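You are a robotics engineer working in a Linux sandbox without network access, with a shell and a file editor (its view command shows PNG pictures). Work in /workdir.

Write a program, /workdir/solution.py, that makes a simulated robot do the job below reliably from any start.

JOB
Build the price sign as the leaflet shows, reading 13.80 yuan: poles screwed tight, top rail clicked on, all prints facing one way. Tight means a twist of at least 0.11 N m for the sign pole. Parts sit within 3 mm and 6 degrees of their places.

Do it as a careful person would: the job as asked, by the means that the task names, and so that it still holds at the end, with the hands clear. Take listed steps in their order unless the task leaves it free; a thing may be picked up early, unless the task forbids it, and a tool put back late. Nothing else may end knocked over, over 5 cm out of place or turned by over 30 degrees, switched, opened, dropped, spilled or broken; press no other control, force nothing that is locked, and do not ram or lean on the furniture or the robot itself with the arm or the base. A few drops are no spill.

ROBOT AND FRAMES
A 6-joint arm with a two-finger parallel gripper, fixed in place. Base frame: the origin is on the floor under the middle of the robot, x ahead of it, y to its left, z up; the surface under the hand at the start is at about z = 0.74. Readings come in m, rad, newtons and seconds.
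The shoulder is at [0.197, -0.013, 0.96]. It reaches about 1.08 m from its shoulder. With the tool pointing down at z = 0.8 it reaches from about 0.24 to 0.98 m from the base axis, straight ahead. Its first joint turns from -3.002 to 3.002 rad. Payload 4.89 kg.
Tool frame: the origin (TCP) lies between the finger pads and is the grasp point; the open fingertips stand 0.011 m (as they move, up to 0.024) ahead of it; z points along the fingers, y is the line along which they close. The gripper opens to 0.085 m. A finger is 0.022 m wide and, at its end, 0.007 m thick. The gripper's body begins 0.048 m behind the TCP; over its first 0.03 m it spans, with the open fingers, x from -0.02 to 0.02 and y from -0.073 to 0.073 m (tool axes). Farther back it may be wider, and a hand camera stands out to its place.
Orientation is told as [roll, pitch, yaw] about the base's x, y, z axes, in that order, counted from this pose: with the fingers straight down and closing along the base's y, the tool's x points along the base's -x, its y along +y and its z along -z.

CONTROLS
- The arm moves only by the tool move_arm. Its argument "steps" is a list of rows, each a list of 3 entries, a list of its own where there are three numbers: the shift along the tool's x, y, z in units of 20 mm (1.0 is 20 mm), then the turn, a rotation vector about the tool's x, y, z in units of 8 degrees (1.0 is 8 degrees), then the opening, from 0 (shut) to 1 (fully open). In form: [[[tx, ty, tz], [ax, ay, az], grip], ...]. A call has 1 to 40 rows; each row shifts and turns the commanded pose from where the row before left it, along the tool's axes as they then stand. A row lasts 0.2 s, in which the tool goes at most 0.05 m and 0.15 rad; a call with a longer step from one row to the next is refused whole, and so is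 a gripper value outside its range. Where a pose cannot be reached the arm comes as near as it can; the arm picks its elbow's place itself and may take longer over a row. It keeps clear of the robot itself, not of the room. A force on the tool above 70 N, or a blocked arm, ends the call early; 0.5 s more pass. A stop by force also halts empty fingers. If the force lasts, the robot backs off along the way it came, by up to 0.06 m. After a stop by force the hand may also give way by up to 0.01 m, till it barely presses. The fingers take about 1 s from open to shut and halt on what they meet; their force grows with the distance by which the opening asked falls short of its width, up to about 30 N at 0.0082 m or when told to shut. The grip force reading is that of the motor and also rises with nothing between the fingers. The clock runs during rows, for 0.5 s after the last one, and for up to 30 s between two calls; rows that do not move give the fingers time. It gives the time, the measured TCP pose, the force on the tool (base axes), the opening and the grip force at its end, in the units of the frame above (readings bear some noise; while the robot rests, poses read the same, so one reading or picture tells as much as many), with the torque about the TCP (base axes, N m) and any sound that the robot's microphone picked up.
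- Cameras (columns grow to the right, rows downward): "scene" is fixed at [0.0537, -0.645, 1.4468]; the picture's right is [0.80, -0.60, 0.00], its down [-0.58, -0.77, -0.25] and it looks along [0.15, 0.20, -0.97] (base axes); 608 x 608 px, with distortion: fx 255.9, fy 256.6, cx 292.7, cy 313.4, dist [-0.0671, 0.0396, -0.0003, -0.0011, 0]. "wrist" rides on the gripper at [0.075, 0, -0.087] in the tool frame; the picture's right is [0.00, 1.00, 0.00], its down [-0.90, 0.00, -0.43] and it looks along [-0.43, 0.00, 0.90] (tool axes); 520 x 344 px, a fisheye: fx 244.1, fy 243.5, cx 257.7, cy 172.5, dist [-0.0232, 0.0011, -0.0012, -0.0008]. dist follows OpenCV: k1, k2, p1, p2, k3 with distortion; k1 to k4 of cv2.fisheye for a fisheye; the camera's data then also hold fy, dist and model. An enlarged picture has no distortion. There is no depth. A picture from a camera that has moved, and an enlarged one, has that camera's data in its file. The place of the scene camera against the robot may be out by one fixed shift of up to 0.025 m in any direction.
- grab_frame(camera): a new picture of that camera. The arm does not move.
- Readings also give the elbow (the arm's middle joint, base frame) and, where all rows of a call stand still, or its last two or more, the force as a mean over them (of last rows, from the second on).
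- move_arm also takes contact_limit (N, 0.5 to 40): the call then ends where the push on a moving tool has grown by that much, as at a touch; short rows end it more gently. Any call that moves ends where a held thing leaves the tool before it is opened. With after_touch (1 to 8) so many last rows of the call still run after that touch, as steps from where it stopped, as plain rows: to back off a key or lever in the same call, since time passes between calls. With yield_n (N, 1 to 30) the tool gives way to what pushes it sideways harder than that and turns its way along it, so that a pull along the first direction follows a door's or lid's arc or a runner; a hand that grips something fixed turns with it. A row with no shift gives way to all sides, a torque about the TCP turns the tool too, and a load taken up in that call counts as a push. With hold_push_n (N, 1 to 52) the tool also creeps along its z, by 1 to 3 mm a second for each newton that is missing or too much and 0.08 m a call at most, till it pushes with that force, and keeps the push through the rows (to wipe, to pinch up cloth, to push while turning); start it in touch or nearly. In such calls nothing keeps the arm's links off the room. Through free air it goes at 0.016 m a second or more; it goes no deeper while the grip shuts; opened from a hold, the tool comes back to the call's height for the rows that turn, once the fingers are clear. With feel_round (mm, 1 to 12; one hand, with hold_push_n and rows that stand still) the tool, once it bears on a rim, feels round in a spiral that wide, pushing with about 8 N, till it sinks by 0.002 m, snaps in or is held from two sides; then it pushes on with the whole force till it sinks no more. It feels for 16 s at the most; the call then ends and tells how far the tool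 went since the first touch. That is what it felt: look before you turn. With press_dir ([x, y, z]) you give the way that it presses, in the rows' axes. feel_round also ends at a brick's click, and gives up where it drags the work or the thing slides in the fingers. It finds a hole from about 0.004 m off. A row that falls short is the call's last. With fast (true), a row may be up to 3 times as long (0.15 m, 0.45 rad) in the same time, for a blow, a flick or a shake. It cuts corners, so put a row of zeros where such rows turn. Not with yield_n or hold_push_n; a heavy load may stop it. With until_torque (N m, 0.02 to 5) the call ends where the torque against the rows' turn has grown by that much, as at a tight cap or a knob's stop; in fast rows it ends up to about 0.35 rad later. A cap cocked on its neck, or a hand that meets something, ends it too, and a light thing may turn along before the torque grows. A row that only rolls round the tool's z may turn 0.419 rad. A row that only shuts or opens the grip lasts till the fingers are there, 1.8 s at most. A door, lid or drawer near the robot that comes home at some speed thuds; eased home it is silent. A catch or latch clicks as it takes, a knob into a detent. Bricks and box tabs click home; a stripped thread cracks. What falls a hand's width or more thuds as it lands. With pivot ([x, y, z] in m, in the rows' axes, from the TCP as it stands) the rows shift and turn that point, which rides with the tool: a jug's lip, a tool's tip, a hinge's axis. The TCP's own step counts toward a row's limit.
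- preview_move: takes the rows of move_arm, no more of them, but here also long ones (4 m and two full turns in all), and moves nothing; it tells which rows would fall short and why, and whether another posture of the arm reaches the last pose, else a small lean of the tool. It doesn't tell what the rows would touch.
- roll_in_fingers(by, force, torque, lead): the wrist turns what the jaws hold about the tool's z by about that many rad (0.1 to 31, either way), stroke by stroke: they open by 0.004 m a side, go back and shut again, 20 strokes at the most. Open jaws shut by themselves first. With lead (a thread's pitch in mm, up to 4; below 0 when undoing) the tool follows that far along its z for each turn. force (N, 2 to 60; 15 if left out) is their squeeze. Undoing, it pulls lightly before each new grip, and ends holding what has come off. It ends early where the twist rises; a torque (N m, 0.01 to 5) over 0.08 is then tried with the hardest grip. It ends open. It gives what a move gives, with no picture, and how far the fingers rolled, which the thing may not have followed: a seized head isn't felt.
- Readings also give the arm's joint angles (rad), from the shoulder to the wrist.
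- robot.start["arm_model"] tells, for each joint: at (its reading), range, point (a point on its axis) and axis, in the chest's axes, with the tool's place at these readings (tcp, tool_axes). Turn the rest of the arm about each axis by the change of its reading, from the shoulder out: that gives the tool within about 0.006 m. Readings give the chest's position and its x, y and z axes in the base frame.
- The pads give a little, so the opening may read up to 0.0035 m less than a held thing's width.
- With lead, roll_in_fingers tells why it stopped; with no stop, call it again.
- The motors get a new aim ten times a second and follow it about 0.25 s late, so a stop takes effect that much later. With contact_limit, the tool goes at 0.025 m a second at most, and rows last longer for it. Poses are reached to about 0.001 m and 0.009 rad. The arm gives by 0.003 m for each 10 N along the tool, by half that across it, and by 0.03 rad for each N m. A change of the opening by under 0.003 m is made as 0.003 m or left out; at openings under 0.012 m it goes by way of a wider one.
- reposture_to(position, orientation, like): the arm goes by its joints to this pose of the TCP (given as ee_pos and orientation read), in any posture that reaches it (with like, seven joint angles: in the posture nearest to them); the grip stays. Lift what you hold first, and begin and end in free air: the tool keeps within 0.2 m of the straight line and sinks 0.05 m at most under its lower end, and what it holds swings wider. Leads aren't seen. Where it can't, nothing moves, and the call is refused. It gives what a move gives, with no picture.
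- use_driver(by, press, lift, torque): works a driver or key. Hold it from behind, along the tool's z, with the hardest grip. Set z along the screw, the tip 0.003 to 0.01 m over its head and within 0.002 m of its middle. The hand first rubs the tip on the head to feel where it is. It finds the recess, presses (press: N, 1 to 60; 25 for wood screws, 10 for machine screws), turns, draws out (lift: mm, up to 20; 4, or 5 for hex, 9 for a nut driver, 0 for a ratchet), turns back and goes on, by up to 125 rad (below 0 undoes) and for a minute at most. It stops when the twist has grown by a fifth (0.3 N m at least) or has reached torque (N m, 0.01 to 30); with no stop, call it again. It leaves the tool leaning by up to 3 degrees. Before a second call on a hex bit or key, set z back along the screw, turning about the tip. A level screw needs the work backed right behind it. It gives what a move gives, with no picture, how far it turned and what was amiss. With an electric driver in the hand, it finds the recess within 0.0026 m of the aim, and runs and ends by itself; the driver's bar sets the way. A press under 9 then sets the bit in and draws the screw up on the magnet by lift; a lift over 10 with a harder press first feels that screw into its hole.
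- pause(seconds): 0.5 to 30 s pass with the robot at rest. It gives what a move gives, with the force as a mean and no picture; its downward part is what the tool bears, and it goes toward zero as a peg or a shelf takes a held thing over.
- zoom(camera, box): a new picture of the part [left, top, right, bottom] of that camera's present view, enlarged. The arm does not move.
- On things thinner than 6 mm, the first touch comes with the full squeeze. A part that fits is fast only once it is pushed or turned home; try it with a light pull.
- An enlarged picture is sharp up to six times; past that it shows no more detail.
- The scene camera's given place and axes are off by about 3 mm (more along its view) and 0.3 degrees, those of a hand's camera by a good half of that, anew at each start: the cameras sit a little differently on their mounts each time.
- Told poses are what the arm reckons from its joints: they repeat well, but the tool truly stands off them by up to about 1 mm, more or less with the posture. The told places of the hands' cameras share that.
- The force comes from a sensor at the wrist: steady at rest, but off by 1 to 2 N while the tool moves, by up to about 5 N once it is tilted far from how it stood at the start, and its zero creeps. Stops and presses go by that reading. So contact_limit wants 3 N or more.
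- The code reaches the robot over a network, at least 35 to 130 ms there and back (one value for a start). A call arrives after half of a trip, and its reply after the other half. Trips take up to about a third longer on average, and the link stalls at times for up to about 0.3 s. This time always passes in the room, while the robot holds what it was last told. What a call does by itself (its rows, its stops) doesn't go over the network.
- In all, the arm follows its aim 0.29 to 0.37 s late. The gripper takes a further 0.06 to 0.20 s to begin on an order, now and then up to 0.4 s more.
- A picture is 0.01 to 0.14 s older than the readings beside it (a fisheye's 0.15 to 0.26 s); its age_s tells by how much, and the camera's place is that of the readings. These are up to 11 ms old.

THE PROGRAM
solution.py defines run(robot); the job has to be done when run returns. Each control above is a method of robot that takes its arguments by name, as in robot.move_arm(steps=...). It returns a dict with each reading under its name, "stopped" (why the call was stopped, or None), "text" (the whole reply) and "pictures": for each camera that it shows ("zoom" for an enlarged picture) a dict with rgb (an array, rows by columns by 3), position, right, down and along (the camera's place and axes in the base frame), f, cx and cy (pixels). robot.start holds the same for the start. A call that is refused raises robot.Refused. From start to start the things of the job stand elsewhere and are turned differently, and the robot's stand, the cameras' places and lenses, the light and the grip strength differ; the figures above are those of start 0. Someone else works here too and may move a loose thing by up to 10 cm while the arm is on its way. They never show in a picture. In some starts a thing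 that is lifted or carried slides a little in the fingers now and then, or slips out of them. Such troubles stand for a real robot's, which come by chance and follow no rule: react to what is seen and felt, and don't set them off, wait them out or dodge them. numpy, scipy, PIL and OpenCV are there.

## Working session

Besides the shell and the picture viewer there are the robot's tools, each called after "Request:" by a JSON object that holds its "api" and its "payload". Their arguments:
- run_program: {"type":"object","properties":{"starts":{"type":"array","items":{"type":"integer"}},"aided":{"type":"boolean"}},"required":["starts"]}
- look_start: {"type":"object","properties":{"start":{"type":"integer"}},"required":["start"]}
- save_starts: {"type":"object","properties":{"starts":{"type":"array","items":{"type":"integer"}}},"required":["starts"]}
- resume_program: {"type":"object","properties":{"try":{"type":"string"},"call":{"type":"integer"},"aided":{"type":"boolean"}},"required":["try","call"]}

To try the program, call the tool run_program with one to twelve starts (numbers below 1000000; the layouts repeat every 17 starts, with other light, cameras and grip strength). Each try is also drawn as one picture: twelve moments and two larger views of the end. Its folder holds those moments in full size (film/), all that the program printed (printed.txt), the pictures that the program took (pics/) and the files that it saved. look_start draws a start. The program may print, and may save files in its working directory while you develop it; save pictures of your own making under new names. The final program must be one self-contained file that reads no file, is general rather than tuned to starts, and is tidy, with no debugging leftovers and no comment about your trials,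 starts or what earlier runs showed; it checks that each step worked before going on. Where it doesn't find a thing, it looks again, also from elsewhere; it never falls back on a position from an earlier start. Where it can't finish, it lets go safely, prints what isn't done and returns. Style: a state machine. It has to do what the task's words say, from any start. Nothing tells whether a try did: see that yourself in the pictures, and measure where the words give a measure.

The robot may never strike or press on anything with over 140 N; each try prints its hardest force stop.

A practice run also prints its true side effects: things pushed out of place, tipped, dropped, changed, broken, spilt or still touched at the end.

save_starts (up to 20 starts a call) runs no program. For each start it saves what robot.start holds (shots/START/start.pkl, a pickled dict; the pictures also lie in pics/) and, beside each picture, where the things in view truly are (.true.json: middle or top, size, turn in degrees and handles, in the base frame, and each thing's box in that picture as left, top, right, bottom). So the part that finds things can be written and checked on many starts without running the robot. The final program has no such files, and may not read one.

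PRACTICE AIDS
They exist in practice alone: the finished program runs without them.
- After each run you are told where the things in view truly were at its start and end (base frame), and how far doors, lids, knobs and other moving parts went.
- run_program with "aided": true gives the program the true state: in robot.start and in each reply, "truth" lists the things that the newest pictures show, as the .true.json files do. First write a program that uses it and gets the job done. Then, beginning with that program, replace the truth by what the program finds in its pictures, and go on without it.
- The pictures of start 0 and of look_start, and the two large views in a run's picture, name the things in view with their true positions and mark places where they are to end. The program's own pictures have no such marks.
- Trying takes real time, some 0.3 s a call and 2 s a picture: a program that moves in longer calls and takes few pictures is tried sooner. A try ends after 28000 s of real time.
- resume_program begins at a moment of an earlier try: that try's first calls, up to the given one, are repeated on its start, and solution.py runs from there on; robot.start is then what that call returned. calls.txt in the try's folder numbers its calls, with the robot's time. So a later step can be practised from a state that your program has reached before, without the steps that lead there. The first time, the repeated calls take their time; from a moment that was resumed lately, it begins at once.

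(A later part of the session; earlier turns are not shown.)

```bash
cd /workdir; cat src/l_job.py
```

```text
# ---------------------------------------------------------------- the job

Step = collections.namedtuple("Step", "words part legend carrier place entry rest")
STEPS = [*(Step(f"screw on the {nth} pole", "pole", None, "base", (x, 0, 12), 12, 8)
           for nth, x in zip(("first", "second"), STUDS)),
         Step("set the frame on the poles", "frame", None, "base", (0, 0, 82), 14, 5),
         *(Step(f"put in the {glyph.replace('Y', 'yuan')} tile", "tile", glyph, "frame", (x, 0, 15.6), 40, 8)
           for glyph, x in zip(PRICE, SLOTS)),
         Step("click on the top rail", "top rail", None, "frame", (0, 0, 75.6), 8.4, 6),
         Step("put in the name card", "name card", None, "frame", (-21.7, 0, 86.4), 13, 5),
         Step("put in the starburst", "starburst", None, "frame", (92, 0, 86.4), 20, 6)]
State = enum.Enum("State", "SURVEY NEXT FIND PLAN CLEAR DRAG TAKE PLACE SCREW CLICK CHECK REVIEW RECOVER GIVE_UP PARK END")


class Job:
    """The state machine. Each state is the method of that name, and gives the state that follows."""

    PATIENCE = 12
    TORQUE = 0.2

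    def __init__(self, robot):
        self.robot, self.arm = robot, Arm(robot)
        self.scene = Scene(self.arm)
        self.hand = Hand(self.scene)
        self.todo, self.done, self.views = list(STEPS), {}, []
        self.troubles, self.misses, self.reviews, self.shunned = 0, 0, 0, collections.Counter()
        self.part = self.goal = self.leg = None
        self.fastened = False

    def run(self):
        state = State.SURVEY
        while state is not State.END:
            try:
                state = getattr(self, state.name.lower())()
            except (Trouble, self.robot.Refused) as trouble:
                print(f"{state.name}: {trouble}")
                self.troubles += 1
                if state in (State.GIVE_UP, State.PARK):
                    state = State.PARK if state is State.GIVE_UP else State.END
                else:
                    state = State.RECOVER if self.troubles <= self.PATIENCE else State.GIVE_UP

    def survey(self):
        """Find the table and everything on it; each new attempt adds pictures from other places."""
        scene = self.scene
        if scene.table is None:
            self.views = scene.glance()
        self.views += scene.overview(0.37 - 0.03 * min(self.troubles, 3), 20 * (self.troubles % 2))
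        scene.table = Table(self.views, scene.inside)
        sharp = [view for view in self.views if view.fisheye is None]
        scene.discover(sharp)
        scene.calibrate(sharp)
        scene.locate(scene.named("base"))
        return State.NEXT

    def next(self):
        if not self.todo:
            return State.REVIEW
        step, base = self.todo[0], self.scene.named("base")
        if step.part == "frame":
            self.scene.parts = [part for part in self.scene.parts if part.shape is not POLE]
            base.shape = STAND
            base.T = max(twins(BASE, base.T), key=lambda T: T[:3, 1] @ (T[:3, 3] - self.arm.kin.origin))
        if step.part == "name card":
            self.scene.parts = [part for part in self.scene.parts if part.shape is not RAIL]
            self.scene.named("frame").shape = CLOSED_FRAME
        self.goal = Place(self.scene.named(step.carrier), at(*step.place), step.entry, step.rest)
        self.part, self.leg, self.troubles = None, None, 0
        self.fastened = self.arm.clicked = False
        self.shunned.clear()
        return State.FIND

    def choose(self, step):
        """The part that a step calls for: the nearest of its kind, and of the tiles the one with the right print."""
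        spare = [part for part in self.scene.parts if part.name == step.part and part not in self.done.values()]
        spare.sort(key=lambda part: np.linalg.norm(part.middle - self.goal.carrier.middle))
        for unread in [None] + (spare if step.legend else []):
            if unread is not None and unread.legend is None:
                self.scene.locate(unread)
            for part in spare:
                if step.legend in (None, part.legend):
                    return part
        raise Trouble(f"no tile reads {step.legend}")

    def error(self, part, goal):
        """How far a part is from its goal: sideways, in height, and in angle."""
        off = apply(inv(goal.T), part.middle) - part.shape.middle
        if part.shape is POLE:
            angle = misplaced(POLE, part.T, goal.T)[1]
        else:
            angle = min(apart(T, goal.T)[1] for T in twins(part.shape, part.T))
        return math.hypot(off[0], off[1]), abs(off[2]), angle

    def sits(self, part, goal):
        aside, high, angle = self.error(part, goal)
        return math.hypot(aside, high) < 3 * MM and angle < 6 * DEG

    def find(self):
        if self.part is None or self.part.name != self.todo[0].part:
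            self.part = self.choose(self.todo[0])
        self.scene.locate(self.part)
        aside, high, angle = self.error(self.part, self.goal)
        needs_fastening = self.part.shape in (POLE, RAIL)
        if self.sits(self.part, self.goal) and (self.fastened or not needs_fastening):
            return self.finish()
        if needs_fastening and aside < 5 * MM and high < 9 * MM and angle < 8 * DEG:
            return State.SCREW if self.part.shape is POLE else State.CLICK
        return State.PLAN

    def way_for(self, part):
        """The next leg for the step's part towards its goal, or for any other part towards a bare spot."""
        scene, hand, obstacles = self.scene, self.hand, self.scene.obstacles(part)
        goals = [self.goal]
        if part.name != self.todo[0].part:
            goals = [place for place in rests(scene, part, obstacles)
                     if place.T[2, 2] > 0.9 and np.linalg.norm(place.T[:3, 3] - part.T[:3, 3]) > 0.1]
        if hand.part is None:
            here = holds(obstacles, grasps_of(part.shape), twins(part.shape, part.T), hand.LIFT)
            return next_leg(scene, part, goals, here, self.shunned)
        for rough in sorted({hand.grasp.rough, hand.grasp.rough or self.misses >= 2}, reverse=True):
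            hand.grasp = Grasp(inv(self.arm.load.T), hand.grasp.width, 0, rough)
            leg = next_leg(scene, part, goals, {hand.grasp: None}, self.shunned)
            if leg is not None:
                return leg
        return None

    def plan(self):
        self.troubles += 0.5
        if self.troubles > self.PATIENCE:
            return State.GIVE_UP
        self.leg = self.way_for(self.part)
        if self.leg is not None:
            return State.TAKE if self.hand.part is None else State.PLACE
        if self.hand.part is None:
            return State.CLEAR
        self.hand.set_aside()
        return State.FIND

    def clear(self):
        """No grip will do where the part lies. If the loose frame or rail is what hinders, move that first."""
        for other in self.scene.others(self.part):
            if other.shape in (FRAME, RAIL) and other not in self.done.values():
                other.absent = True
                hinders = self.way_for(self.part) is not None
                other.absent = False
                if hinders:
                    self.part = other
                    self.scene.locate(other)
                    return State.PLAN
        return State.DRAG

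    def drag(self):
        """Draw the part into the open, each time by another way."""
        ways = list(itertools.islice(drags(self.scene.obstacles(self.part), self.scene.table, self.part), 3))
        if not ways:
            raise Trouble(f"the {self.part.name} cannot be got at")
        self.hand.drag(self.part, *ways[self.shunned[State.DRAG] % len(ways)])
        self.shunned[State.DRAG] += 1
        return State.FIND

    def take(self):
        self.misses = 0
        self.hand.grip(self.part, self.leg[0])
        self.hand.lift()
        if self.hand.grasp.rough:
            self.hand.inspect()
        return State.PLACE

    def place(self):
        _, place, hold = self.leg
        self.hand.seat(place.at(hold.T))
        if place is self.goal and self.part.shape is RAIL:
            return State.CLICK
        self.hand.let_go(hold.opening, place.carrier)
        if place is not self.goal:
            return State.FIND
        return State.SCREW if self.part.shape is POLE else State.CHECK

    def top_hold(self):
        """The best hold from straight above on the part where it stands."""
        part, obstacles = self.part, self.scene.obstacles(self.part)
        found = holds(obstacles, grasps_of(part.shape)[:2], twins(part.shape, part.T), 0.02)
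        if not found:
            raise Trouble(f"the {part.name} cannot be reached from above")
        return min(found.values(), key=lambda hold: hold.cost + self.shunned[hold.grasp])

    def screw(self):
        """Screw the pole down till it is tight; if it bound before it was down, undo it a little first."""
        part = self.part
        part.T = shifted(self.goal.T, self.error(part, self.goal)[1] * EZ)
        part.on = self.goal.carrier
        self.hand.approach(part, self.top_hold())
        if self.fastened:
            self.arm.unscrew()
        self.fastened = any(self.arm.screw(self.TORQUE) for _ in range(3))
        self.hand.withdraw()
        if not self.fastened:
            raise Trouble("the pole does not get tight")
        return State.CHECK

    def click(self):
        hand = self.hand
        if hand.part is None:
            hand.grip(self.part, self.top_hold())
        self.fastened = hand.click()
        hand.let_go(hand.grasp.width + 0.012, self.goal.carrier)
        return State.CHECK

    def check(self):
        part = self.part
        part.T = self.goal.T
        self.scene.locate(part)
        if not self.sits(part, self.goal):
            raise Trouble(f"the {part.name} does not sit in its place")
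        if part.shape is RAIL and not self.fastened:
            raise Trouble("the top rail did not click")
        return self.finish()

    def finish(self):
        step = self.todo.pop(0)
        self.part.on, self.done[step] = self.goal.carrier, self.part
        self.part = self.goal = None
        print(f"Done: {step.words}.")
        return State.NEXT

    def review(self):
        """Look at the whole sign from the front. A card or starburst that is out of place is put in again."""
        scene = self.scene
        parts = [scene.named(name) for name in ("base", "frame", "starburst", "name card")]
        views = scene.look(parts, (60, 25), 0.02)
        seen = {part: scene.settle(part, views) for part in parts}
        for step, part in [(step, part) for step, part in self.done.items() if part in scene.parts]:
            goal = Place(scene.named(step.carrier), at(*step.place))
            if part.shape is TILE:
                good = read(TILE, goal.T, views, scene.others(part))[0] in (None, step.legend)
            else:
                if not (seen[part] and self.sits(part, goal)):
                    scene.locate(part)
                good = self.sits(part, goal)
            if not good:
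                self.todo.append(step)
                del self.done[step]
        self.reviews += 1
        if not self.todo:
            print("The sign is built.")
            return State.PARK
        return State.NEXT if self.reviews < 3 and all(step in STEPS[-2:] for step in self.todo) else State.GIVE_UP

    def recover(self):
        """Get clear, see what has become of the part and its carrier, and take the step up again from there."""
        hand, scene = self.hand, self.scene
        if self.leg is not None:
            self.shunned[self.leg[-1].grasp] += 0.5
        self.leg, self.misses = None, self.misses + 1
        hand.withdraw()
        if self.goal is None:
            return State.REVIEW if self.done else State.SURVEY
        if hand.part is not None:
            try:
                hand.inspect()
            except Trouble:
                hand.withdraw()
                if hand.part is not None:
                    hand.set_aside()
        if self.part is not None and self.part.absent and hand.part is None:
            scene.locate(self.part)
        scene.locate(self.goal.carrier)
        return State.FIND if hand.part is None else State.PLAN

    def give_up(self):
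        print("Not done: " + ("; ".join(step.words for step in self.todo) or "the last look at the sign") + ".")
        self.hand.withdraw()
        if self.hand.part is not None:
            self.hand.set_aside()
        return State.PARK

    def park(self):
        """Leave the hand open, well above everything."""
        arm, scene = self.arm, self.scene
        if scene.table is not None:
            spots = scene.bare_spots(0.25, arm.aim[:3, 3])[:1]
            scene.go(q for spot in spots for q in scene.eyes.stances(scene.obstacles(), spot[None], 0.45, 0))
        if self.hand.part is None:
            arm.grip(arm.WIDEST)
        return State.END


def run(robot):
    Job(robot).run()
```

```bash
cd /workdir; cat src/d_vision.py
```

```text
# ---------------------------------------------------------------- pictures

def rise(x, a, b):
    return np.clip((x - a) / (b - a), 0, 1)


def chroma(rgb):
    """Red and blue against green, as logarithms."""
    log = np.log(rgb + 6.0)
    return log[..., 0] - log[..., 1], log[..., 2] - log[..., 1]


def fill(mask, shape, pixels):
    """Paint a shape into a mask, given the pixels of its hull points."""
    for piece in np.split(np.round(pixels * 8).astype(np.int32), shape.hulls[1]):
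        piece = piece[piece[:, 0] > -7e4]
        if len(piece) > 2:
            cv2.fillConvexPoly(mask, cv2.convexHull(piece), 1, cv2.LINE_4, 3)
    return mask


class Camera:
    """What has been learnt about the camera: the correction to its told pose and the table's tint."""

    def __init__(self):
        self.fix = np.eye(4)
        self.tint = np.zeros(2)


class View:
    """One picture with its geometry. hand is the gripper as it stood, for what it hides."""

    def __init__(self, picture, camera):
        self.camera = camera
        self.tool, self.gap, self.hand, self.load = None, None, [], []
        self.rgb = picture["rgb"]
        self.smooth = cv2.GaussianBlur(self.rgb.astype(np.float32), (0, 0), 0.8)
        u, _, vt = np.linalg.svd(np.column_stack([picture[k] for k in ("right", "down", "along")]))
        self.told = pose(u @ vt, picture["position"])
        self.focal = np.array([picture["f"], picture.get("fy", picture["f"])])
        self.centre = np.array([picture["cx"], picture["cy"]])
        self.fisheye = picture["dist"] if picture.get("model") == "fisheye" else None
        self.size = np.array(self.rgb.shape[1::-1])

    @property
    def pose(self):
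        return self.told @ self.camera.fix

    def project(self, pts):
        return self.pixels(apply(inv(self.pose), pts))

    def pixels(self, c):
        """Pixels of points given in the camera's own axes; far outside for what it cannot see."""
        xy = c[..., :2] / np.maximum(c[..., 2:], 1e-6)
        r = np.linalg.norm(xy, axis=-1, keepdims=True) + 1e-9
        if self.fisheye is not None:
            a, k = np.arctan(r), self.fisheye
            xy = xy * a * (1 + k[0] * a ** 2 + k[1] * a ** 4 + k[2] * a ** 6 + k[3] * a ** 8) / r
        limit = 8000 / self.focal[0] if self.fisheye is None else 1.75
        return np.where((c[..., 2:] > 1e-3) & (r < limit), xy * self.focal + self.centre, -1e4)

    def within(self, uv, rim=0):
        return np.all((uv >= rim) & (uv <= self.size - 1 - rim), -1)

    def colours(self, uv):
        uv = np.ascontiguousarray(uv, np.float32)
        return cv2.remap(self.smooth, uv, None, cv2.INTER_LINEAR, borderMode=cv2.BORDER_REPLICATE)

    def cover(self, things, grow=2):
        """The pixels that these things and the hand take up."""
        mask = np.zeros(self.size[::-1], np.uint8)
        for thing in list(things) + self.hand + self.load:
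            fill(mask, thing.shape, self.project(apply(thing.T, thing.shape.hulls[0])))
        return cv2.dilate(mask, np.ones((2 * grow + 1,) * 2, np.uint8))

    def brightness(self):
        """How bright the table is in this picture."""
        rgb = self.smooth[::4, ::4]
        bare = self.likeness(rgb, "table") > 0.8
        return float(np.percentile(rgb[..., 1][bare], 60) if bare.mean() > 0.02 else np.median(rgb[..., 1]))

    def glare(self):
        """How much each pixel outshines the table round it."""
        small = self.smooth[::4, ::4]
        bare = self.bareness(small) * (small[..., 1] < 250) + 1e-3
        table = cv2.GaussianBlur(bare * small[..., 1], (0, 0), 12) / cv2.GaussianBlur(bare, (0, 0), 12)
        return rise(self.smooth[..., 1] / cv2.resize(table, tuple(self.size)), 1.15, 1.3)

    def bareness(self, rgb):
        """How much these pixels look like the table outside deep shadow."""
        return self.likeness(rgb, "table") * rise(rgb[..., 1] / self.brightness, 0.3, 0.55)

    def likeness(self, rgb, colour):
        """How much these pixels look like a colour, from 0 to 1, judged against the table's tint."""
        red, blue = chroma(rgb)
        red, blue = red - self.camera.tint[0], blue - self.camera.tint[1]
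        if colour == "red":
            return rise(red + 0.5 * blue, 0.45, 0.8)
        if colour == "orange":
            return rise(red, 0.52, 0.68) * rise(-blue - 0.6 * red, 0.0, 0.25)
        if colour == "yellow":
            return rise(-blue - 2.2 * red, 0.1, 0.4) * rise(-blue, 0.4, 0.7)
        if colour == "wood":
            return rise(-blue, 0.3, 0.42) * rise(-blue - 2.2 * red, 0.4, 0.1) * rise(red, 0.68, 0.52)
        if colour == "table":
            return rise(np.hypot(red, blue), 0.11, 0.05)
        return rise(red - blue, 0.06, 0.16) * rise(red, 0.36, 0.26) * rise(-blue, 0.5, 0.38)


class Thing:
    """A shape at a pose."""

    def __init__(self, shape, T):
        self.shape, self.T = shape, T

    def cast(self, eye, rays):
        R = self.T[:3, :3]
        return self.shape.cast((eye - self.T[:3, 3]) @ R, rays @ R)

    @property
    def middle(self):
        return apply(self.T, self.shape.middle)


class Edges:
    """The edges of a thing that a view should show, and the search for them in the picture."""

    OUTLINE, CREASE, RIM = range(3)

    def __init__(self, thing, view, others=()):
        self.view, self.colour, self.shiny = view, thing.shape.colour, thing.shape is POLE
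        eye = view.pose[:3, 3]
        sharp, p, t, rim = thing.shape.edges(apply(inv(thing.T), eye))
        w, t = apply(thing.T, sharp), t @ thing.T[:3, :3].T
        dist = np.linalg.norm(w - eye, axis=1)
        ray = (w - eye) / dist[:, None]
        side = np.cross(t, ray)
        size = np.linalg.norm(side, axis=1)
        keep = view.within(view.project(w), 4) & (size > 0.2)
        keep[keep] = thing.cast(eye, ray[keep])[0] > dist[keep] - 2.0 * MM
        p, w, rim, dist, ray, side = (a[keep] for a in (p, w, rim, dist, ray, side / np.maximum(size, 1e-9)[:, None]))
        n = len(p)
        aside = (w + side * (0.8 * MM * np.array([1, -1]))[:, None, None]).reshape(-1, 3) - eye
        aside /= np.linalg.norm(aside, axis=1, keepdims=True)
        depth, normal = thing.cast(eye, aside)
        depth, normal = depth.reshape(2, n), normal.reshape(2, n, 3)
        hit = np.isfinite(depth)
        outline = hit[0] != hit[1]
        jump = np.abs(np.diff(np.where(hit, depth, 0), axis=0))[0] > 6 * MM
        crease = hit[0] & hit[1] & (jump | (np.sum(normal[0] * normal[1], 1) < 0.6))
        side = side * np.where(hit[0] & ~hit[1], -1.0, 1.0)[:, None]
        keep = outline | crease | rim
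        near = w + side * 1.5 * MM - eye
        near /= np.linalg.norm(near, axis=1, keepdims=True)
        for other in list(others) + view.hand + view.load:
            to = other.middle - eye
            if n and np.linalg.norm(to - ray * (ray @ to)[:, None], axis=1).min() < other.shape.radius + 3 * MM:
                behind = other.cast(eye, near)[0]
                keep &= (behind > dist - 0.5 * MM) & (other.cast(eye, ray)[0] > dist - 0.5 * MM)
                if other.shape.colour == self.colour != "grey":
                    keep &= ~(outline & np.isfinite(behind))
        self.local, self.side = p[keep], side[keep]
        self.kind = np.where(rim, self.RIM, np.where(outline, self.OUTLINE, self.CREASE))[keep]

    def trace(self, T, reach, use):
        """Look across some edges, within reach (m). Gives pixels, normals, offsets, slopes and how sure each peak is."""
        view, kind, side = self.view, self.kind[use], self.side[use]
        w = apply(T, self.local[use])
        uv = view.project(w)
        ray = w - view.pose[:3, 3]
        tangent = view.project(w + 0.1 * MM * np.cross(ray / np.linalg.norm(ray, axis=1, keepdims=True), side)) - uv
        tangent /= np.maximum(np.linalg.norm(tangent, axis=1, keepdims=True), 1e-9)
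        normal = tangent[:, ::-1] * (1, -1)
        out = np.sum((view.project(w + MM * side) - uv) * normal, 1)
        normal *= np.where(out < 0, -1, 1)[:, None]
        scale = float(np.median(np.abs(out))) / MM
        span = max(2.0, reach * scale)
        pad = int(np.clip(0.7 * MM * scale, 2, 4))
        s = np.arange(-int(span) - pad - 3, int(span) + pad + 4)
        line = uv[:, None] + s[None, :, None] * normal[:, None]
        wide = float(np.clip(0.6 * MM * scale, 0.7, 3))
        rgb = sum(view.colours(line + k * wide * tangent[:, None]) for k in (-1, 0, 1)) / 3
        change = np.zeros(rgb.shape)
        change[:, 1:-1] = rgb[:, 2:] - rgb[:, :-2]
        slope = contrast = np.linalg.norm(change, axis=2)
        grey = self.colour == "grey"
        like = 1 - view.bareness(rgb) if grey else view.likeness(rgb, self.colour)
        if self.shiny:
            sudden = change - (np.roll(change, 3, 1) + np.roll(change, -3, 1)) / 2
            sharp = np.linalg.norm(sudden, axis=2) * (np.sum(sudden * change, 2) > 0)
            slope, contrast = sharp, sharp * np.minimum(1, sharp / (slope + 1e-6))
            like = 1 - view.likeness(rgb, "table")
        inner, outer = np.roll(like, pad, 1), np.roll(like, -pad, 1)
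        border = np.clip(1.6 * (inner - outer), 0.4 if grey else 0, 1)
        sure = np.clip(contrast / (np.linalg.norm(rgb, axis=2) + 30) / 0.06, 0, 1)
        sure *= np.where((kind == self.OUTLINE)[:, None], border, 1.0 if grey else np.maximum(inner, outer))
        sure *= 0.75 + 0.25 * slope / (slope.max(1, keepdims=True) + 1e-6)
        sure *= (slope >= np.roll(slope, 1, 1)) & (slope > np.roll(slope, -1, 1)) & (np.abs(s) <= span) & view.within(line)
        return uv, normal, s, span, slope, sure

    def search(self, T, reach, creases):
        """Find each edge within reach (m). Gives local points, found pixels, pixel normals, weights, kinds."""
        use = np.ones(len(self.kind), bool) if creases else self.kind == self.OUTLINE
        if not use.any():
            return np.zeros((0, 3)), np.zeros((0, 2)), np.zeros((0, 2)), np.zeros(0), np.zeros(0, int)
        uv, normal, s, span, slope, sure = self.trace(T, reach, use)
        score = sure * np.exp(-0.6 * (s / span) ** 2)
        i, k = np.arange(len(uv)), np.clip(score.argmax(1), 1, len(s) - 2)
        a, b, c = slope[i, k - 1], slope[i, k], slope[i, k + 1]
        offset = s[k] + np.clip(0.5 * (a - c) / np.minimum(a - 2 * b + c, -1e-6), -0.5, 0.5)
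        weight = np.where(score[i, k] > 0.2, sure[i, k], 0) * np.where(self.kind[use] == self.CREASE, 0.3, 1.0)
        return self.local[use], uv + offset[:, None] * normal, normal, weight, self.kind[use]


class PadEdges(Edges):
    """The edges of the two finger pads, in tool axes."""

    def __init__(self, view):
        self.view, self.colour, self.shiny = view, "grey", False
        g, tip = view.gap / 2 / MM, finger_tip(view.gap) / MM
        w, back, thick, skin, r = 11, tip - 37.4, 6.5, 1.5, 5.25
        eye = apply(inv(view.tool), view.pose[:3, 3]) / MM
        out = unit([tip - r - eye[2], 0, eye[0] - w + r]) * r + (w - r, 0, tip - r)
        lines = [((-w, g, back + 2), (-w, g, tip - r - 2), (0, -1, 0), 10, self.OUTLINE),
                 ((r + 1 - w, g, tip), (w - r - 1, g, tip), (0, -1, 1), 6, self.OUTLINE),
                 ((out[0], g + 1, out[2]), (out[0], g + thick - 1, out[2]), (1, 0, 1), 8, self.OUTLINE),
                 ((w, g + thick, tip - 11), (w, g + thick, tip - r - 1), (0, 1, 0), 4, self.OUTLINE),
                 ((-w, g + 0.6, back), (-w, g + skin - 0.6, back), (-1, 0, -1), 5, self.OUTLINE),
                 ((w, g + skin + 1, back), (w, g + thick - 1, back), (1, 0, -1), 8, self.CREASE),
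                 ((w, g + skin, back + 2), (w, g + skin, tip - r - 2), (0, 1, 0), 12, self.CREASE),
                 ((w, g + thick, back + 2), (w, g + thick, tip - 16), (0, 1, 0), 8, self.CREASE)]
        rows = [(p * flip * MM, unit(np.subtract(b, a)) * flip, np.multiply(n, flip), kind)
                for flip in ((1, 1, 1), (1, -1, 1)) for a, b, n, count, kind in lines
                for p in np.linspace(a, b, count)]
        self.local, along, outward, self.kind = map(np.array, zip(*rows))
        side = np.cross(along, self.local - eye * MM)
        side *= (np.sign(np.sum(side * outward, 1)) / np.linalg.norm(side, axis=1))[:, None]
        self.side = side @ view.tool[:3, :3].T


def calibrate(views):
    """Correct the camera's told pose from pictures of the fingers. Gives the share of their outline that fits."""
    camera, prior = views[0].camera, np.diag(np.repeat((1.7 * MM, 0.003), 3) ** -2)
    for reach in np.array((5, 5, 3, 2, 1.2, 0.7, 0.5, 0.5)) * MM:
        matches = [PadEdges(v).search(v.tool, reach, reach < MM) for v in views]
        for _ in range(4):
            H, g, good = prior, -prior @ untwist(camera.fix), []
            for view, match in zip(views, matches):
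                r, _, J, scale = residuals(view, view.tool, match)
                w = edge_weights(r, scale, np.sqrt(match[3]), reach) * (4 if reach < MM else 1)
                H, g = H + (J.T * w) @ J, g + (J.T * w) @ r
                good += list(((match[3] > 0) & (np.abs(r) < 0.3 * MM))[match[4] == Edges.OUTLINE])
            camera.fix = camera.fix @ twist(np.linalg.solve(H, g))
    return float(np.mean(good))


def residuals(view, T, match):
    """Misfit of matched edges in m, with its derivatives for a twist of the thing and one of the camera."""
    p, found, normal = match[:3]
    to_cam = inv(view.pose) @ T
    c = apply(to_cam, p)
    uv = view.pixels(c)
    grad = np.stack([np.sum((view.pixels(c + 1e-5 * e) - uv) * normal, 1) / 1e-5 for e in np.eye(3)], 1)
    scale = np.maximum(np.linalg.norm(grad, axis=1), 1e-6)
    grad /= scale[:, None]
    local = grad @ to_cam[:3, :3]
    return (np.sum((found - uv) * normal, 1) / scale, np.hstack([local, np.cross(p, local)]),
            -np.hstack([grad, np.cross(c, grad)]), scale)


def twist(x):
    return pose(turn(x[3:]), x[:3])


def untwist(T):
    return np.concatenate([T[:3, 3], turn_vector(T[:3, :3])])


class Fit:
    """The pose at which a shape's edges agree best with some views, and how well they do.

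    give is the expected error of the guess, as three shifts and three turns in the axes of the pose about.
    """

    def __init__(self, shape, guess, views, give, about=None, others=(), reach=6 * MM):
        self.shape, self.T, self.views, self.guess = shape, guess, views, guess
        frame = np.eye(4) if about is None else inv(about) @ guess
        R, p = frame[:3, :3], frame[:3, 3]
        change = np.block([[R, np.cross(p, R.T).T], [np.zeros((3, 3)), R]])
        self.prior = change.T @ np.diag(np.array(give, float) ** -2) @ change
        for reach in (reach, 0.5 * reach):
            self._scan([Edges(Thing(shape, self.T), view, others) for view in views], reach)
        for reach in (1.4 * MM, 0.9 * MM, 0.9 * MM):
            self.matches = [Edges(Thing(shape, self.T), view, others).search(self.T, reach, True) for view in views]
            for _ in range(4):
                self._improve(reach)
        r, J, _, scale = map(np.concatenate, zip(*(residuals(v, self.T, m) for v, m in zip(views, self.matches))))
        weight, kind = (np.concatenate([match[k] for match in self.matches]) for k in (3, 4))
        near, outline = (weight > 0) & (np.abs(r) < 0.45 * MM + 0.8 / scale), kind == Edges.OUTLINE
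        self.count, self.expected = int(np.sum(near & outline)), int(np.sum(outline))
        self.share = self.count / max(self.expected, 1)
        self.merit = self.share + 0.5 * np.sum(near & ~outline) / max(np.sum(~outline), 1)
        telling = self._telling(J) * np.where(outline, 1, 0.5)
        self.firm = float(telling @ near / (telling.sum() + 1e-9))

    def _telling(self, J):
        """For each edge, how much it tells that the others do not."""
        return np.sum(J @ np.linalg.inv(J.T @ J / max(len(J), 1) / MM ** 2 + self.prior) * J, 1)

    def _scan(self, edges, reach):
        """Move to the pose within reach at which the edges best meet peaks, by ever finer random trials.

        Edges that tell what few others tell count for more, and a pose that sinks into the table for less.
        """
        traces = []
        for seen in edges:
            use = np.arange(len(seen.kind))[::len(seen.kind) // 200 + 1]
            if len(use):
                uv, normal, _, _, _, sure = seen.trace(self.T, reach, use)
                _, J, _, scale = residuals(seen.view, self.T, (seen.local[use], uv, normal))
                sure = sure * np.where(seen.kind[use] == Edges.CREASE, 0.3, 1.0)[:, None]
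                traces.append((J, scale, np.pad(sure, ((0, 0), (40, 40)))))
        if not traces:
            return
        J = np.vstack([trace[0] for trace in traces])
        shares = np.split(self._telling(J), np.cumsum([len(trace[0]) for trace in traces])[:-1])
        hull, up = self.shape.hulls[0], self.T[2, :3]
        lifts, above = np.hstack([np.tile(up, (len(hull), 1)), np.cross(hull, up)]), apply(self.T, hull)[:, 2] - TABLE
        rng, off, best = np.random.default_rng(0), untwist(inv(self.guess) @ self.T), np.zeros((1, 6))
        for step, blur in np.array([(0.45, 0.25), (0.2, 0.16), (0.1, 0.1), (0.05, 0.07), (0.03, 0.05)]) * reach:
            spread = np.linalg.inv(self.prior * (0.45 * reach / step) ** 2 + J.T @ J / len(J) / step ** 2)
            steps = rng.normal(size=(1200, 6)) @ np.linalg.cholesky(spread).T
            trials = np.vstack([best, best[rng.integers(len(best), size=len(steps))] + steps])
            score = 0.05 * np.minimum((trials @ lifts.T + above).min(1) / MM + 1.5, 0)
            score -= 0.004 * np.sum((trials + off) @ self.prior * (trials + off), 1)
            for (Jv, scale, sure), share in zip(traces, shares):
                width = 0.7 + blur * np.median(scale)
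                near = np.max([np.roll(sure, k, 1) * math.exp(-0.5 * (k / width) ** 2)
                               for k in range(-int(2 * width), int(2 * width) + 1)], 0)
                column = np.rint(Jv @ trials.T * scale[:, None]).astype(int) + near.shape[1] // 2
                score += share @ np.take_along_axis(near, np.clip(column, 0, near.shape[1] - 1), 1) / sum(map(sum, shares))
            best = trials[np.argsort(-score)[:40]]
        self.T = self.T @ twist(best[0])

    def _improve(self, reach):
        H, g = self.prior, -self.prior @ untwist(inv(self.guess) @ self.T)
        for view, match in zip(self.views, self.matches):
            r, J, _, scale = residuals(view, self.T, match)
            w = edge_weights(r, scale, match[3], reach)
            H, g = H + (J.T * w) @ J, g + (J.T * w) @ r
        self.T = self.T @ twist(np.linalg.solve(H, g))


def edge_weights(r, scale, weight, reach):
    noise = 0.25 * MM + 0.5 / scale
    return weight / noise ** 2 / (1 + (r / (0.25 * reach + 0.3 / scale)) ** 2) ** 2
```

```bash
cd /workdir; cat src/e_world.py src/f_arm.py src/g_eyes.py; cat dev/log.py
```

```text
# ---------------------------------------------------------------- what stands where, and paths round it

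def box_distance(pts, lo, hi):
    """Least distance from the points to the boxes; below zero inside."""
    d = np.maximum(lo[None] - pts[:, None], pts[:, None] - hi[None])
    return float((np.sqrt(np.sum(np.maximum(d, 0) ** 2, 2)) + np.minimum(d.max(2), 0)).min())


def segment_distance(pts, a, b):
    s = np.clip((pts - a) @ (b - a) / ((b - a) @ (b - a)), 0, 1)
    return float(np.linalg.norm(pts - a - s[:, None] * (b - a), axis=1).min())


def hidden(eye, pts, things, by=4 * MM):
    """Which of the points the things hide from an eye."""
    rays = pts - eye
    dist = np.linalg.norm(rays, axis=1)
    rays /= dist[:, None]
    hit = np.zeros(len(pts), bool)
    for thing in things:
        to = thing.middle - eye
        if np.linalg.norm(to - rays * (rays @ to)[:, None], axis=1).min() < thing.shape.radius:
            hit |= thing.cast(eye, rays)[0] < dist - by
    return hit


class Obstacles:
    """A snapshot of the things, the table and the walls, for asking how much room the arm has."""

    FAR = 0.04

    def __init__(self, kin, things, walls):
        self.kin, self.things, self.walls = kin, things, walls
        pts = np.vstack([apply(t.T, t.shape.skin) for t in things] + [np.zeros((1, 3))])
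        self.pts, self.tree = pts, cKDTree(pts)

    def near(self, centre, radius):
        return self.pts[self.tree.query_ball_point(centre, radius + self.FAR)]

    def bounds(self, pts, radius=0.0, table=True):
        room = pts[:, 2].min() - TABLE if table else self.FAR + radius
        for normal, offset in self.walls:
            room = min(room, offset - (pts @ normal).max())
        return room - radius

    def blocks(self, T, lo, hi, table=True):
        """Room round boxes that stand at a pose."""
        room = min(self.FAR, self.bounds(apply(T, box_corners(lo, hi)), table=table))
        a, b = lo.min(0), hi.max(0)
        pts = apply(inv(T), self.near(apply(T, (a + b) / 2), np.linalg.norm(b - a) / 2))
        pts = pts[np.all((pts > a - room) & (pts < b + room), 1)] if room > 0 else pts[:0]
        return min(room, box_distance(pts, lo, hi)) if len(pts) else room

    def arm(self, q):
        """Room round the links and the camera."""
        elbow, first, second, third, T = self.kin.chain(q)
        z, link, left = T[:3, 2], unit(third - second), unit(second - first)
        room = self.blocks(T, *HAND_CAMERA)
        for a, b, r in ((third + 0.1 * z, third - 0.02 * z, 0.042), (third, second - 0.025 * link, 0.043),
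                        (second, first - 0.025 * left, 0.045), (first, elbow, 0.046)):
            room = min(room, self.bounds(np.array([a, b]), r))
            pts = self.near((a + b) / 2, np.linalg.norm(b - a) / 2 + r)
            if len(pts):
                room = min(room, segment_distance(pts, a, b) - r)
        return room

    def hand(self, T, gap):
        return self.blocks(T, *hand_shape(round(gap / MM)).blocks)

    def room(self, q, gap, load=None):
        """Room round arm, hand and load; load is a thing whose pose is given in tool axes."""
        T = self.kin.tool(q)
        room = min(self.arm(q), self.hand(T, gap))
        return room if load is None else min(room, self.blocks(T @ load.T, *load.shape.blocks))

    def posture(self, T, slack=0.0):
        """Joint angles for a pose that the arm takes with ease, else None."""
        q = self.kin.joints(T)
        if q is None or q[2] < 0.3 + 2 * slack or not 0.4 + slack < q[4] < 2.52 - slack:
            return None
        if np.any(q < self.kin.limits[:, 0] + 0.06 + slack) or np.any(q > self.kin.limits[:, 1] - 0.06 - slack):
            return None
        return q if q[2] < 2.7 and -0.2 < q[3] < 4.4 else None

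    def straight(self, A, B, slack=0.0):
        """Postures along a straight move, or None if the arm cannot follow it."""
        d, a = apart(A, B)
        n = int(max(d / 0.03, a / 0.25)) + 1
        qs = [self.posture(between(A, B, i / n), slack) for i in range(n + 1)]
        if any(q is None for q in qs) or np.abs(np.diff(qs, axis=0)).max() > 0.8:
            return None
        return qs

    def routes(self, start, goal, gap, load=None):
        """Lists of postures from start to goal, between which the joints may turn evenly without meeting anything."""
        ends = [self.room(q, gap, load) for q in (start, goal)]
        tools = [self.kin.tool(q) for q in (start, goal)]

        def raised(k, up, back, aside):
            T = tools[k]
            inward = -unit((T[:3, 3] - self.kin.origin) * (1, 1, 0))
            q = self.posture(shifted(T, up * EZ + back * inward + aside * np.cross(EZ, inward)))
            return q if q is not None and abs(q[5] - (start, goal)[k][5]) < 1.5 else None

        def clear(a, b, margin, slope):
            d, angle = apart(self.kin.tool(a), self.kin.tool(b))
            n = int(max(d / 0.02, np.abs(b - a).max() / 0.12) * (1 if slope > 0.1 else 2)) + 1
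            for i in sorted(range(1, n + 1), key=lambda i: -(i & -i)):
                q = a + (b - a) * i / n
                T = self.kin.tool(q)
                need = margin
                for k in (0, 1):
                    d, angle = apart(T, tools[k])
                    need = min(need, ends[k] - max(MM, 0.3 * ends[k] * (slope < 0.1)) + slope * (d + 0.1 * angle))
                if self.room(q, gap, load) < need:
                    return False
            return True

        lifts = [(0, 0, 0), (0.04, 0, 0), (0.04, 0.04, 0), (0.09, 0, 0), (0.09, 0.06, 0), (0.04, -0.12, 0), (0.15, 0.05, 0),
                 (0.15, 0.14, 0), (0.09, -0.22, 0), (0.22, 0.12, 0), (0.22, 0.25, 0), (0.3, 0.3, 0)]
        odd = np.random.default_rng(0).uniform((0.02, -0.2, -0.18), (0.3, 0.3, 0.18), (24, 3)).tolist()
        for margin, slope, shifts in ((0.03, 0.2, lifts), (0.012, 0.2, lifts), (0.009, 0.04, lifts + odd)):
            if clear(start, goal, margin, slope):
                yield [goal]
            ways = [[], []]
            for k, q in enumerate((start, goal)):
                for shift in shifts:
                    via = raised(k, *shift) if any(shift) else q
                    if via is not None and (via is q or clear(q, via, margin, slope)):
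                        ways[k].append((np.abs(shift).sum(), via))
            for (m, a), (n, b) in sorted(itertools.product(*ways), key=lambda w: w[0][0] + w[1][0])[:400]:
                if m + n > 0 and clear(a, b, margin, slope):
                    yield [a, b, goal]


# ---------------------------------------------------------------- the arm

class Trouble(Exception):
    """A step did not go as planned."""


class Arm:
    """The robot's moves, given as tool poses in the base frame. load is the held thing, posed in tool axes."""

    WIDEST = 0.085

    def __init__(self, robot):
        self.robot = robot
        self.kin = Kinematics(robot.start)
        self.reading = robot.start
        self.aim = self.pose
        self.opening = min(self.WIDEST, self.gap)
        self.settled, self.clicked = True, False
        self.load = None

    @property
    def pose(self):
        R = Rotation.from_euler("xyz", self.reading["orientation"]).as_matrix() @ DOWN
        return pose(R, self.reading["ee_pos"])

    @property
    def joints(self):
        q = self.kin.joints(self.aim)
        return np.array(self.reading["joint angles"])[[0, 1, 3, 4, 5, 6]] if q is None else q

    @property
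    def gap(self):
        return self.reading["finger_gap"]

    @property
    def force(self):
        return np.array(self.reading["ft_force"])

    def _heed(self, reading):
        self.reading, self.settled = reading, False
        self.clicked |= re.search("heard:.*(snap|click)", reading["text"]) is not None
        if "left the tool" in (reading["stopped"] or ""):
            self.aim = self.pose
            raise Trouble("the part slipped out of the fingers")

    def _rows(self, path):
        steps = [inv(A) @ B for A, B in zip([self.aim] + path, path)]
        return [[(step[:3, 3] / 0.02).tolist(), (turn_vector(step[:3, :3]) / (8 * DEG)).tolist(),
                 self.opening / self.WIDEST] for step in steps]

    def blocked(self, postures):
        """For each leg of a way through postures, whether the robot itself is in the way: (anywhere, at its end)."""
        qs, n = [self.joints] + list(postures), min(20, 39 // len(postures))
        path = [self.kin.tool(a + (b - a) * (i + 1) / n) for a, b in zip(qs, qs[1:]) for i in range(n)]
        try:
            text = self.robot.preview_move(steps=self._rows(path))["text"]
        except self.robot.Refused:
            return [(True, False)] * len(postures)
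        short = [int(row) - 1 for row in re.findall(r"\d+", text.split("(")[0])]
        return [(any(row // n == leg for row in short), (leg + 1) * n - 1 in short) for leg in range(len(postures))]

    def follow(self, path, **options):
        """Go through the poses, one row each. False if the arm was stopped or fell short."""
        for first in range(0, len(path), 40):
            piece = path[first:first + 40]
            rows, self.aim = self._rows(piece), piece[-1]
            self._heed(self.robot.move_arm(steps=rows, **options))
            if self.reading["stopped"] or "out of reach" in self.reading["text"] or apart(self.aim, self.pose)[0] > 0.012:
                self.aim = self.pose
                return False
        return True

    def line(self, T, step=0.02, **options):
        A, (d, a) = self.aim, apart(self.aim, T)
        n = int(max(d / step, a / 0.1)) + 1
        if self.follow([between(A, T, (i + 1) / n) for i in range(n)], **options):
            return True
        if "on the row's line" in self.reading["text"]:
            self.aim = between(A, T, (self.pose - A)[:3, 3] @ (T - A)[:3, 3] / d ** 2)
        return False

    def move(self, T, step=0.02):
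        """A straight move that must get through."""
        if not self.line(T, step):
            raise Trouble("the arm was stopped on its way")

    def travel(self, postures):
        """Go through postures, turning the joints evenly and easing in and out."""
        qs = [self.joints] + list(postures)
        fine = [qs[0]] + [a + (b - a) * i / 30 for a, b in zip(qs, qs[1:]) for i in range(1, 31)]
        tools = [self.kin.tool(q) for q in fine]
        steps = [apart(A, B) for A, B in zip(tools, tools[1:])]
        speed = 1.0 if self.load is None else 0.7
        length = np.cumsum([0] + [max(d / 0.042, a / 0.13) / speed + 1e-9 for d, a in steps])
        n = int(length[-1]) + 4
        pace = np.minimum(1, np.minimum(np.arange(1, n + 1), np.arange(n, 0, -1)) / 3)
        marks = np.cumsum(pace) / pace.sum() * length[-1]
        path = np.column_stack([np.interp(marks, length, column) for column in np.array(fine).T])
        if not self.follow([self.kin.tool(q) for q in path]):
            raise Trouble("the arm was stopped on its way")

    def grip(self, opening):
        self.opening = float(np.clip(opening, 0, self.WIDEST))
        self.follow([self.aim] * 2)

    def press(self, force, way=(0, 0, 0), **options):
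        """Push straight down with a force, sliding along a way if one is given, and ease off again."""
        down, rows = (-self.aim[2, :3]).tolist(), 5 + int(np.linalg.norm(way) / 0.0025)
        path = [shifted(self.aim, np.multiply(way, s)) for s in np.linspace(0, 1, rows)]
        self.follow(path, hold_push_n=force, press_dir=down, **options)
        self.follow([self.aim] * 5, hold_push_n=2, press_dir=down)
        self.aim = self.pose

    def screw(self, torque):
        """Screw in what stands between the fingers. True once the twist has risen to the torque."""
        self._heed(self.robot.roll_in_fingers(by=25, force=15, torque=torque, lead=1.25))
        self.aim, self.opening = self.pose, self.gap
        return "rose to the torque" in self.reading["text"]

    def unscrew(self):
        self._heed(self.robot.roll_in_fingers(by=-5, force=30, torque=0.5, lead=-1.25))
        self.aim, self.opening = self.pose, self.gap

    def settle(self):
        if not self.settled:
            self._heed(self.robot.pause(seconds=0.5))
            self.settled = True


# ---------------------------------------------------------------- looking

class Eyes:
    """The wrist camera, and the choice of places from which it looks."""

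    def __init__(self, arm):
        self.arm, self.robot = arm, arm.robot
        self.camera = Camera()
        self.lens = View(self.robot.start["pictures"]["wrist"], self.camera)
        self.mounts = []
        self.mount = inv(arm.pose) @ self.lens.told

    def _view(self, picture):
        view = View(picture, self.camera)
        if len(self.mounts) < 8:
            self.mounts.append(inv(self.arm.pose) @ view.told)
            self.mount = between(self.mount, self.mounts[-1], 1 / len(self.mounts))
        view.tool, view.gap = view.told @ inv(self.mount), self.arm.gap
        self.arm.aim = between(self.arm.aim, view.tool, 0.6)
        view.hand = [Thing(hand_shape(round(view.gap / MM)), view.tool)]
        if self.arm.load is not None:
            view.load = [Thing(self.arm.load.shape, view.tool @ self.arm.load.T)]
        return view

    def wide(self):
        self.arm.settle()
        return self._view(self.robot.grab_frame(camera="wrist")["pictures"]["wrist"])

    def close(self, pts, margin=0.01):
        """An enlarged picture of the space round some points."""
        self.arm.settle()
        pts = (np.atleast_2d(pts)[:, None] + margin * np.vstack([np.eye(3), -np.eye(3)])).reshape(-1, 3)
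        c = apply(inv(self.arm.pose @ self.mount), pts)
        c[:, 2] = np.maximum(c[:, 2], 0.6 * np.linalg.norm(c[:, :2], axis=1))
        uv = np.clip(self.lens.pixels(c), 0, self.lens.size)
        lo = np.minimum(np.floor(uv.min(0)), self.lens.size - 20)
        hi = np.maximum(np.ceil(uv.max(0)), lo + 20)
        return self._view(self.robot.zoom(camera="wrist", box=[int(v) for v in (*lo, *hi)])["pictures"]["zoom"])

    def stances(self, obstacles, pts, distance, lean, unlike=(), but=(), side=None):
        """Postures from which the wrist camera sees the points, best first.

        lean is the wanted angle from the vertical and side, if given, the wanted heading from the points.
        """
        centre = (pts.min(0) + pts.max(0)) / 2
        now = self.arm.joints
        sight = pose(turn(EY * -14 * DEG), self.mount[:3, 3])
        found = []
        for tilt, count in ((0, 1), (18, 6), (33, 10), (47, 12), (60, 12)):
            for az in np.arange(count) * 2 * math.pi / count:
                out = level(az) * math.sin(tilt * DEG) + EZ * math.cos(tilt * DEG)
                cost = abs(tilt * DEG - lean) * 4
                if side is not None:
                    cost += 3 * abs(wrap(az - side)) if tilt else 6
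                for view in unlike:
                    cost += 5 * math.exp(-np.linalg.norm(unit(view.pose[:3, 3] - centre) - out) / 0.35)
                for spin in np.arange(8) * math.pi / 4:
                    T = pose(axes(-out, level(az + spin)), centre + out * distance) @ inv(sight)
                    q = obstacles.posture(T, 0.1)
                    if q is not None:
                        same = sum(math.exp(-apart(T, view.tool)[1] / 0.7) for view in unlike)
                        found.append((cost + 2 * same + 0.45 * np.abs(q - now) @ (2, 1, 1, 1, 1, 0.6), out, q))
        heap = [(cost, i, False) for i, (cost, _, _) in enumerate(found)]
        heapq.heapify(heap)
        while heap:
            cost, i, checked = heapq.heappop(heap)
            _, out, q = found[i]
            if checked:
                yield q
            elif obstacles.room(q, self.arm.gap, self.arm.load) > 0.03:
                screens = [thing for thing in obstacles.things if thing not in but]
                heapq.heappush(heap, (cost + 12 * hidden(centre + out * distance, pts, screens).mean(), i, True))

import re as _re, builtins as _b, time as _t, pickle as _pk, traceback as _tb
_LOG=open('log.txt','w'); _T0=_t.time()
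def print(*a,**k):
    _b.print(*a,file=_LOG,flush=True)
    if a and isinstance(a[0],str) and _re.match('[A-Z_]+: |Not done|The sign|CRASH',a[0]): _b.print(*a)
np.set_printoptions(precision=1,suppress=True,linewidth=200)
_TRUTH=[]
class Logged:
    def __init__(self,robot):
        self._r=robot; self.start=robot.start; self.Refused=robot.Refused; self.n=0; self.last=robot.start
    def __getattr__(self,name):
        if name.startswith('_'): raise AttributeError(name)
        f=getattr(self._r,name)
        def call(**k):
            self.n+=1
            try: r=f(**k)
            except self.Refused as e: print('  refused',name,str(e)[:200]); raise
            self.n+=0; self.last=r if 't' in r else self.last
            if name in('zoom','grab_frame'): _TRUTH[:]=r.get('truth',[])
            if name in('zoom','grab_frame'): print(f'  [{self.n}]',name,k)
            elif name!='preview_move':
                keep=[l for l in r['text'].split('\n') if not _re.match('joint|elbow|chest|orient|mean force|ft_torque|grasp_force',l)]
                print(f'  [{self.n}]',name,{a:(len(b) if a=='steps' else b) for a,b in k.items() if a!='press_dir'},'; '.join(keep).replace('; the commanded pose',';cp')[:430])
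            return r
        return call
_NF=[0]
def save_fit(fit,tag=''):
    ims=[]
    for v,m in list(zip(fit.views,fit.matches))[:3]:
        im=np.ascontiguousarray(v.rgb).copy()
        if len(m[0]):
            r,_,_,sc=residuals(v,fit.T,m); uv=v.project(apply(fit.T,m[0]))
            for p,w,e,s,kd in zip(uv,m[3],r,sc,m[4]):
                c=((0,255,0) if kd==0 else (0,255,255)) if (w>0 and abs(e)<0.45*MM+0.8/s) else (255,0,255)
                cv2.circle(im,tuple(int(a) for a in np.round(np.clip(p,-1e3,1e3)*16)),18,c,-1,cv2.LINE_AA,4)
        ims.append(cv2.resize(im,(520,520)))
    _NF[0]+=1; cv2.imwrite(f'f{_NF[0]:03d}.jpg',np.hstack(ims)[...,::-1]); return _NF[0]
SHAPE_NAMES={globals()[n]:n for n in 'CLOSED_FRAME BASE STAND POLE FRAME TILE RAIL CARD STAR TILE_HOLDER CARD_HOLDER LEAFLET'.split()}
_trusted=trusted
_TN={BASE:'sign base',STAND:'sign base',FRAME:'price frame',CLOSED_FRAME:'price frame',CARD:'name card',STAR:'starburst',POLE:'pole',RAIL:'top rail',TILE:' tile'}
def true_of(shape,T,truth):
    m=apply(T,{STAND:BASE,CLOSED_FRAME:FRAME}.get(shape,shape).middle)
    c=[t for t in truth if _TN.get(shape,'?') in t['name']]
    if not c: return ''
    t=min(c,key=lambda t:np.linalg.norm(t['centre']-m)); e=(m-t['centre'])@T[:3,:3]*1000
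    return 'ERR%s %s tilt %.0f/%s'%('!' if np.linalg.norm(e)>3.5 else '',e,math.acos(np.clip(T[2,2],-1,1))/DEG,t['tilt'])
def trusted(fit):
    import sys
    ok=_trusted(fit); d=untwist(inv(fit.guess)@fit.T)
    print('      fit',save_fit(fit),sys._getframe(1).f_code.co_name,SHAPE_NAMES[fit.shape],'OK' if ok else 'BAD','%.2f %.2f'%(fit.share,fit.firm),fit.count,d[:3]*1000,d[3:]/DEG,true_of(fit.shape,fit.T,_TRUTH)); return ok
_SNAP=open('snaps.pkl','wb'); _VIEWS=[]
_view=Eyes._view
def _v(self,picture):
    v=_view(self,picture); v.call=self.robot.n; v.truth=list(_TRUTH); _VIEWS[:]=_VIEWS[-3:]+[v]; return v
Eyes._view=_v
def _snap(cls,name):
    f=getattr(cls,name)
    def g(self,*a):
        sc=self if cls is Scene else self.scene; arm=sc.arm; ix=lambda p:sc.parts.index(p) if p in sc.parts else None
        pl=lambda p:p and (ix(p.carrier),p.offset,p.entry,p.rest)
        d=dict(tag=name,nf=_NF[0]+1,call=arm.robot.n,parts=[(p.name,SHAPE_NAMES[p.shape],p.T,ix(p.on),p.legend,p.absent,pl(p.home)) for p in sc.parts],
               fix=sc.eyes.camera.fix,tint=sc.eyes.camera.tint,mount=sc.eyes.mount,table=(sc.table.T,sc.table.half,sc.table.walls),aim=arm.aim,gap=arm.gap,
               load=arm.load and (SHAPE_NAMES[arm.load.shape],arm.load.T),part=ix(a[0] if cls is Scene else self.part),goal=pl(getattr(self,'goal',None)))
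        try: return f(self,*a)
        finally:
            vs=a[1] if cls is Scene else [v for v in _VIEWS if v.call>d['call']]
            d['views']=[(v.call,v.tool,v.gap,[(SHAPE_NAMES[t.shape],t.T) for t in v.load],v.truth) for v in vs]
            _pk.dump(d,_SNAP); _SNAP.flush()
    setattr(cls,name,g)
for _c,_n in ((Scene,'settle'),(Scene,'guesses'),(Hand,'inspect'),(Job,'plan')): _snap(_c,_n)
def _wrap(cls,name,show):
    f=getattr(cls,name)
    def g(self,*a,**k):
        r=f(self,*a,**k); s=show(self,r,*a)
        if s: print('    ',name,s)
        return r
    setattr(cls,name,g)
_wrap(Hand,'height',lambda s,r,p:'%.1f off %s'%(r*1000,untwist(inv(p.T)@s.arm.pose@s.arm.load.T)[:2]*1000))
_wrap(Job,'error',lambda s,r,p,g:r[0]<0.03 and '%s %.1f %.1f %.1f°'%(p.name,r[0]*1000,r[1]*1000,r[2]/DEG))
_wrap(Job,'plan',lambda s,r:s.leg and '%s rough=%s w=%.0f open=%s goal=%s carrier=%s z=%s p=%s'%(s.part.name,s.leg[2].grasp.rough,s.leg[2].grasp.width*1000,[round(h.opening*1000) for h in (s.leg[0],s.leg[2]) if h],s.leg[1] is s.goal,s.leg[1].carrier and s.leg[1].carrier.name,s.leg[2].grasp.G[:3,2],s.leg[2].grasp.G[:3,3]*1000))
_wrap(Scene,'discover',lambda s,r,v:' '.join('%s(%.0f,%.0f)'%(p.name,*(p.middle[:2]*1000)) for p in s.parts if p.on is None))
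_wrap(Scene,'guesses',lambda s,r,p,*a:p.name+' '+' '.join(str(np.round(apply(T,p.shape.middle)*1000).astype(int)) for T in r))
_wrap(Hand,'drag',lambda s,r,p,h,w:'%s z=%s way %s'%(p.name,(h.T@h.grasp.G)[:3,2],w*1000))
_read=read
def read(shape,T,views,others):
    r=_read(shape,T,views,others); print('      read',r[0],'' if r[1] is T else 'FLIPPED'); return r
_calibrate=calibrate
def calibrate(v):
    r=_calibrate(v); print('     cal %.2f'%r,untwist(v[0].camera.fix)*1000); return r
def _state(name):
    f=getattr(Job,name)
    def g(self):
        print('==',name,'call',self.robot.n,'t %.0f'%self.robot.last['t'],'real %.0f'%(_t.time()-_T0)); return f(self)
    setattr(Job,name,g)
for _s in State:
    if _s is not State.END: _state(_s.name.lower())
def run(robot):
    job=Job(Logged(robot))
    if 'prepare' in globals(): prepare(job)
    try: job.run()
    except Exception: print('CRASH '+_tb.format_exc())
```

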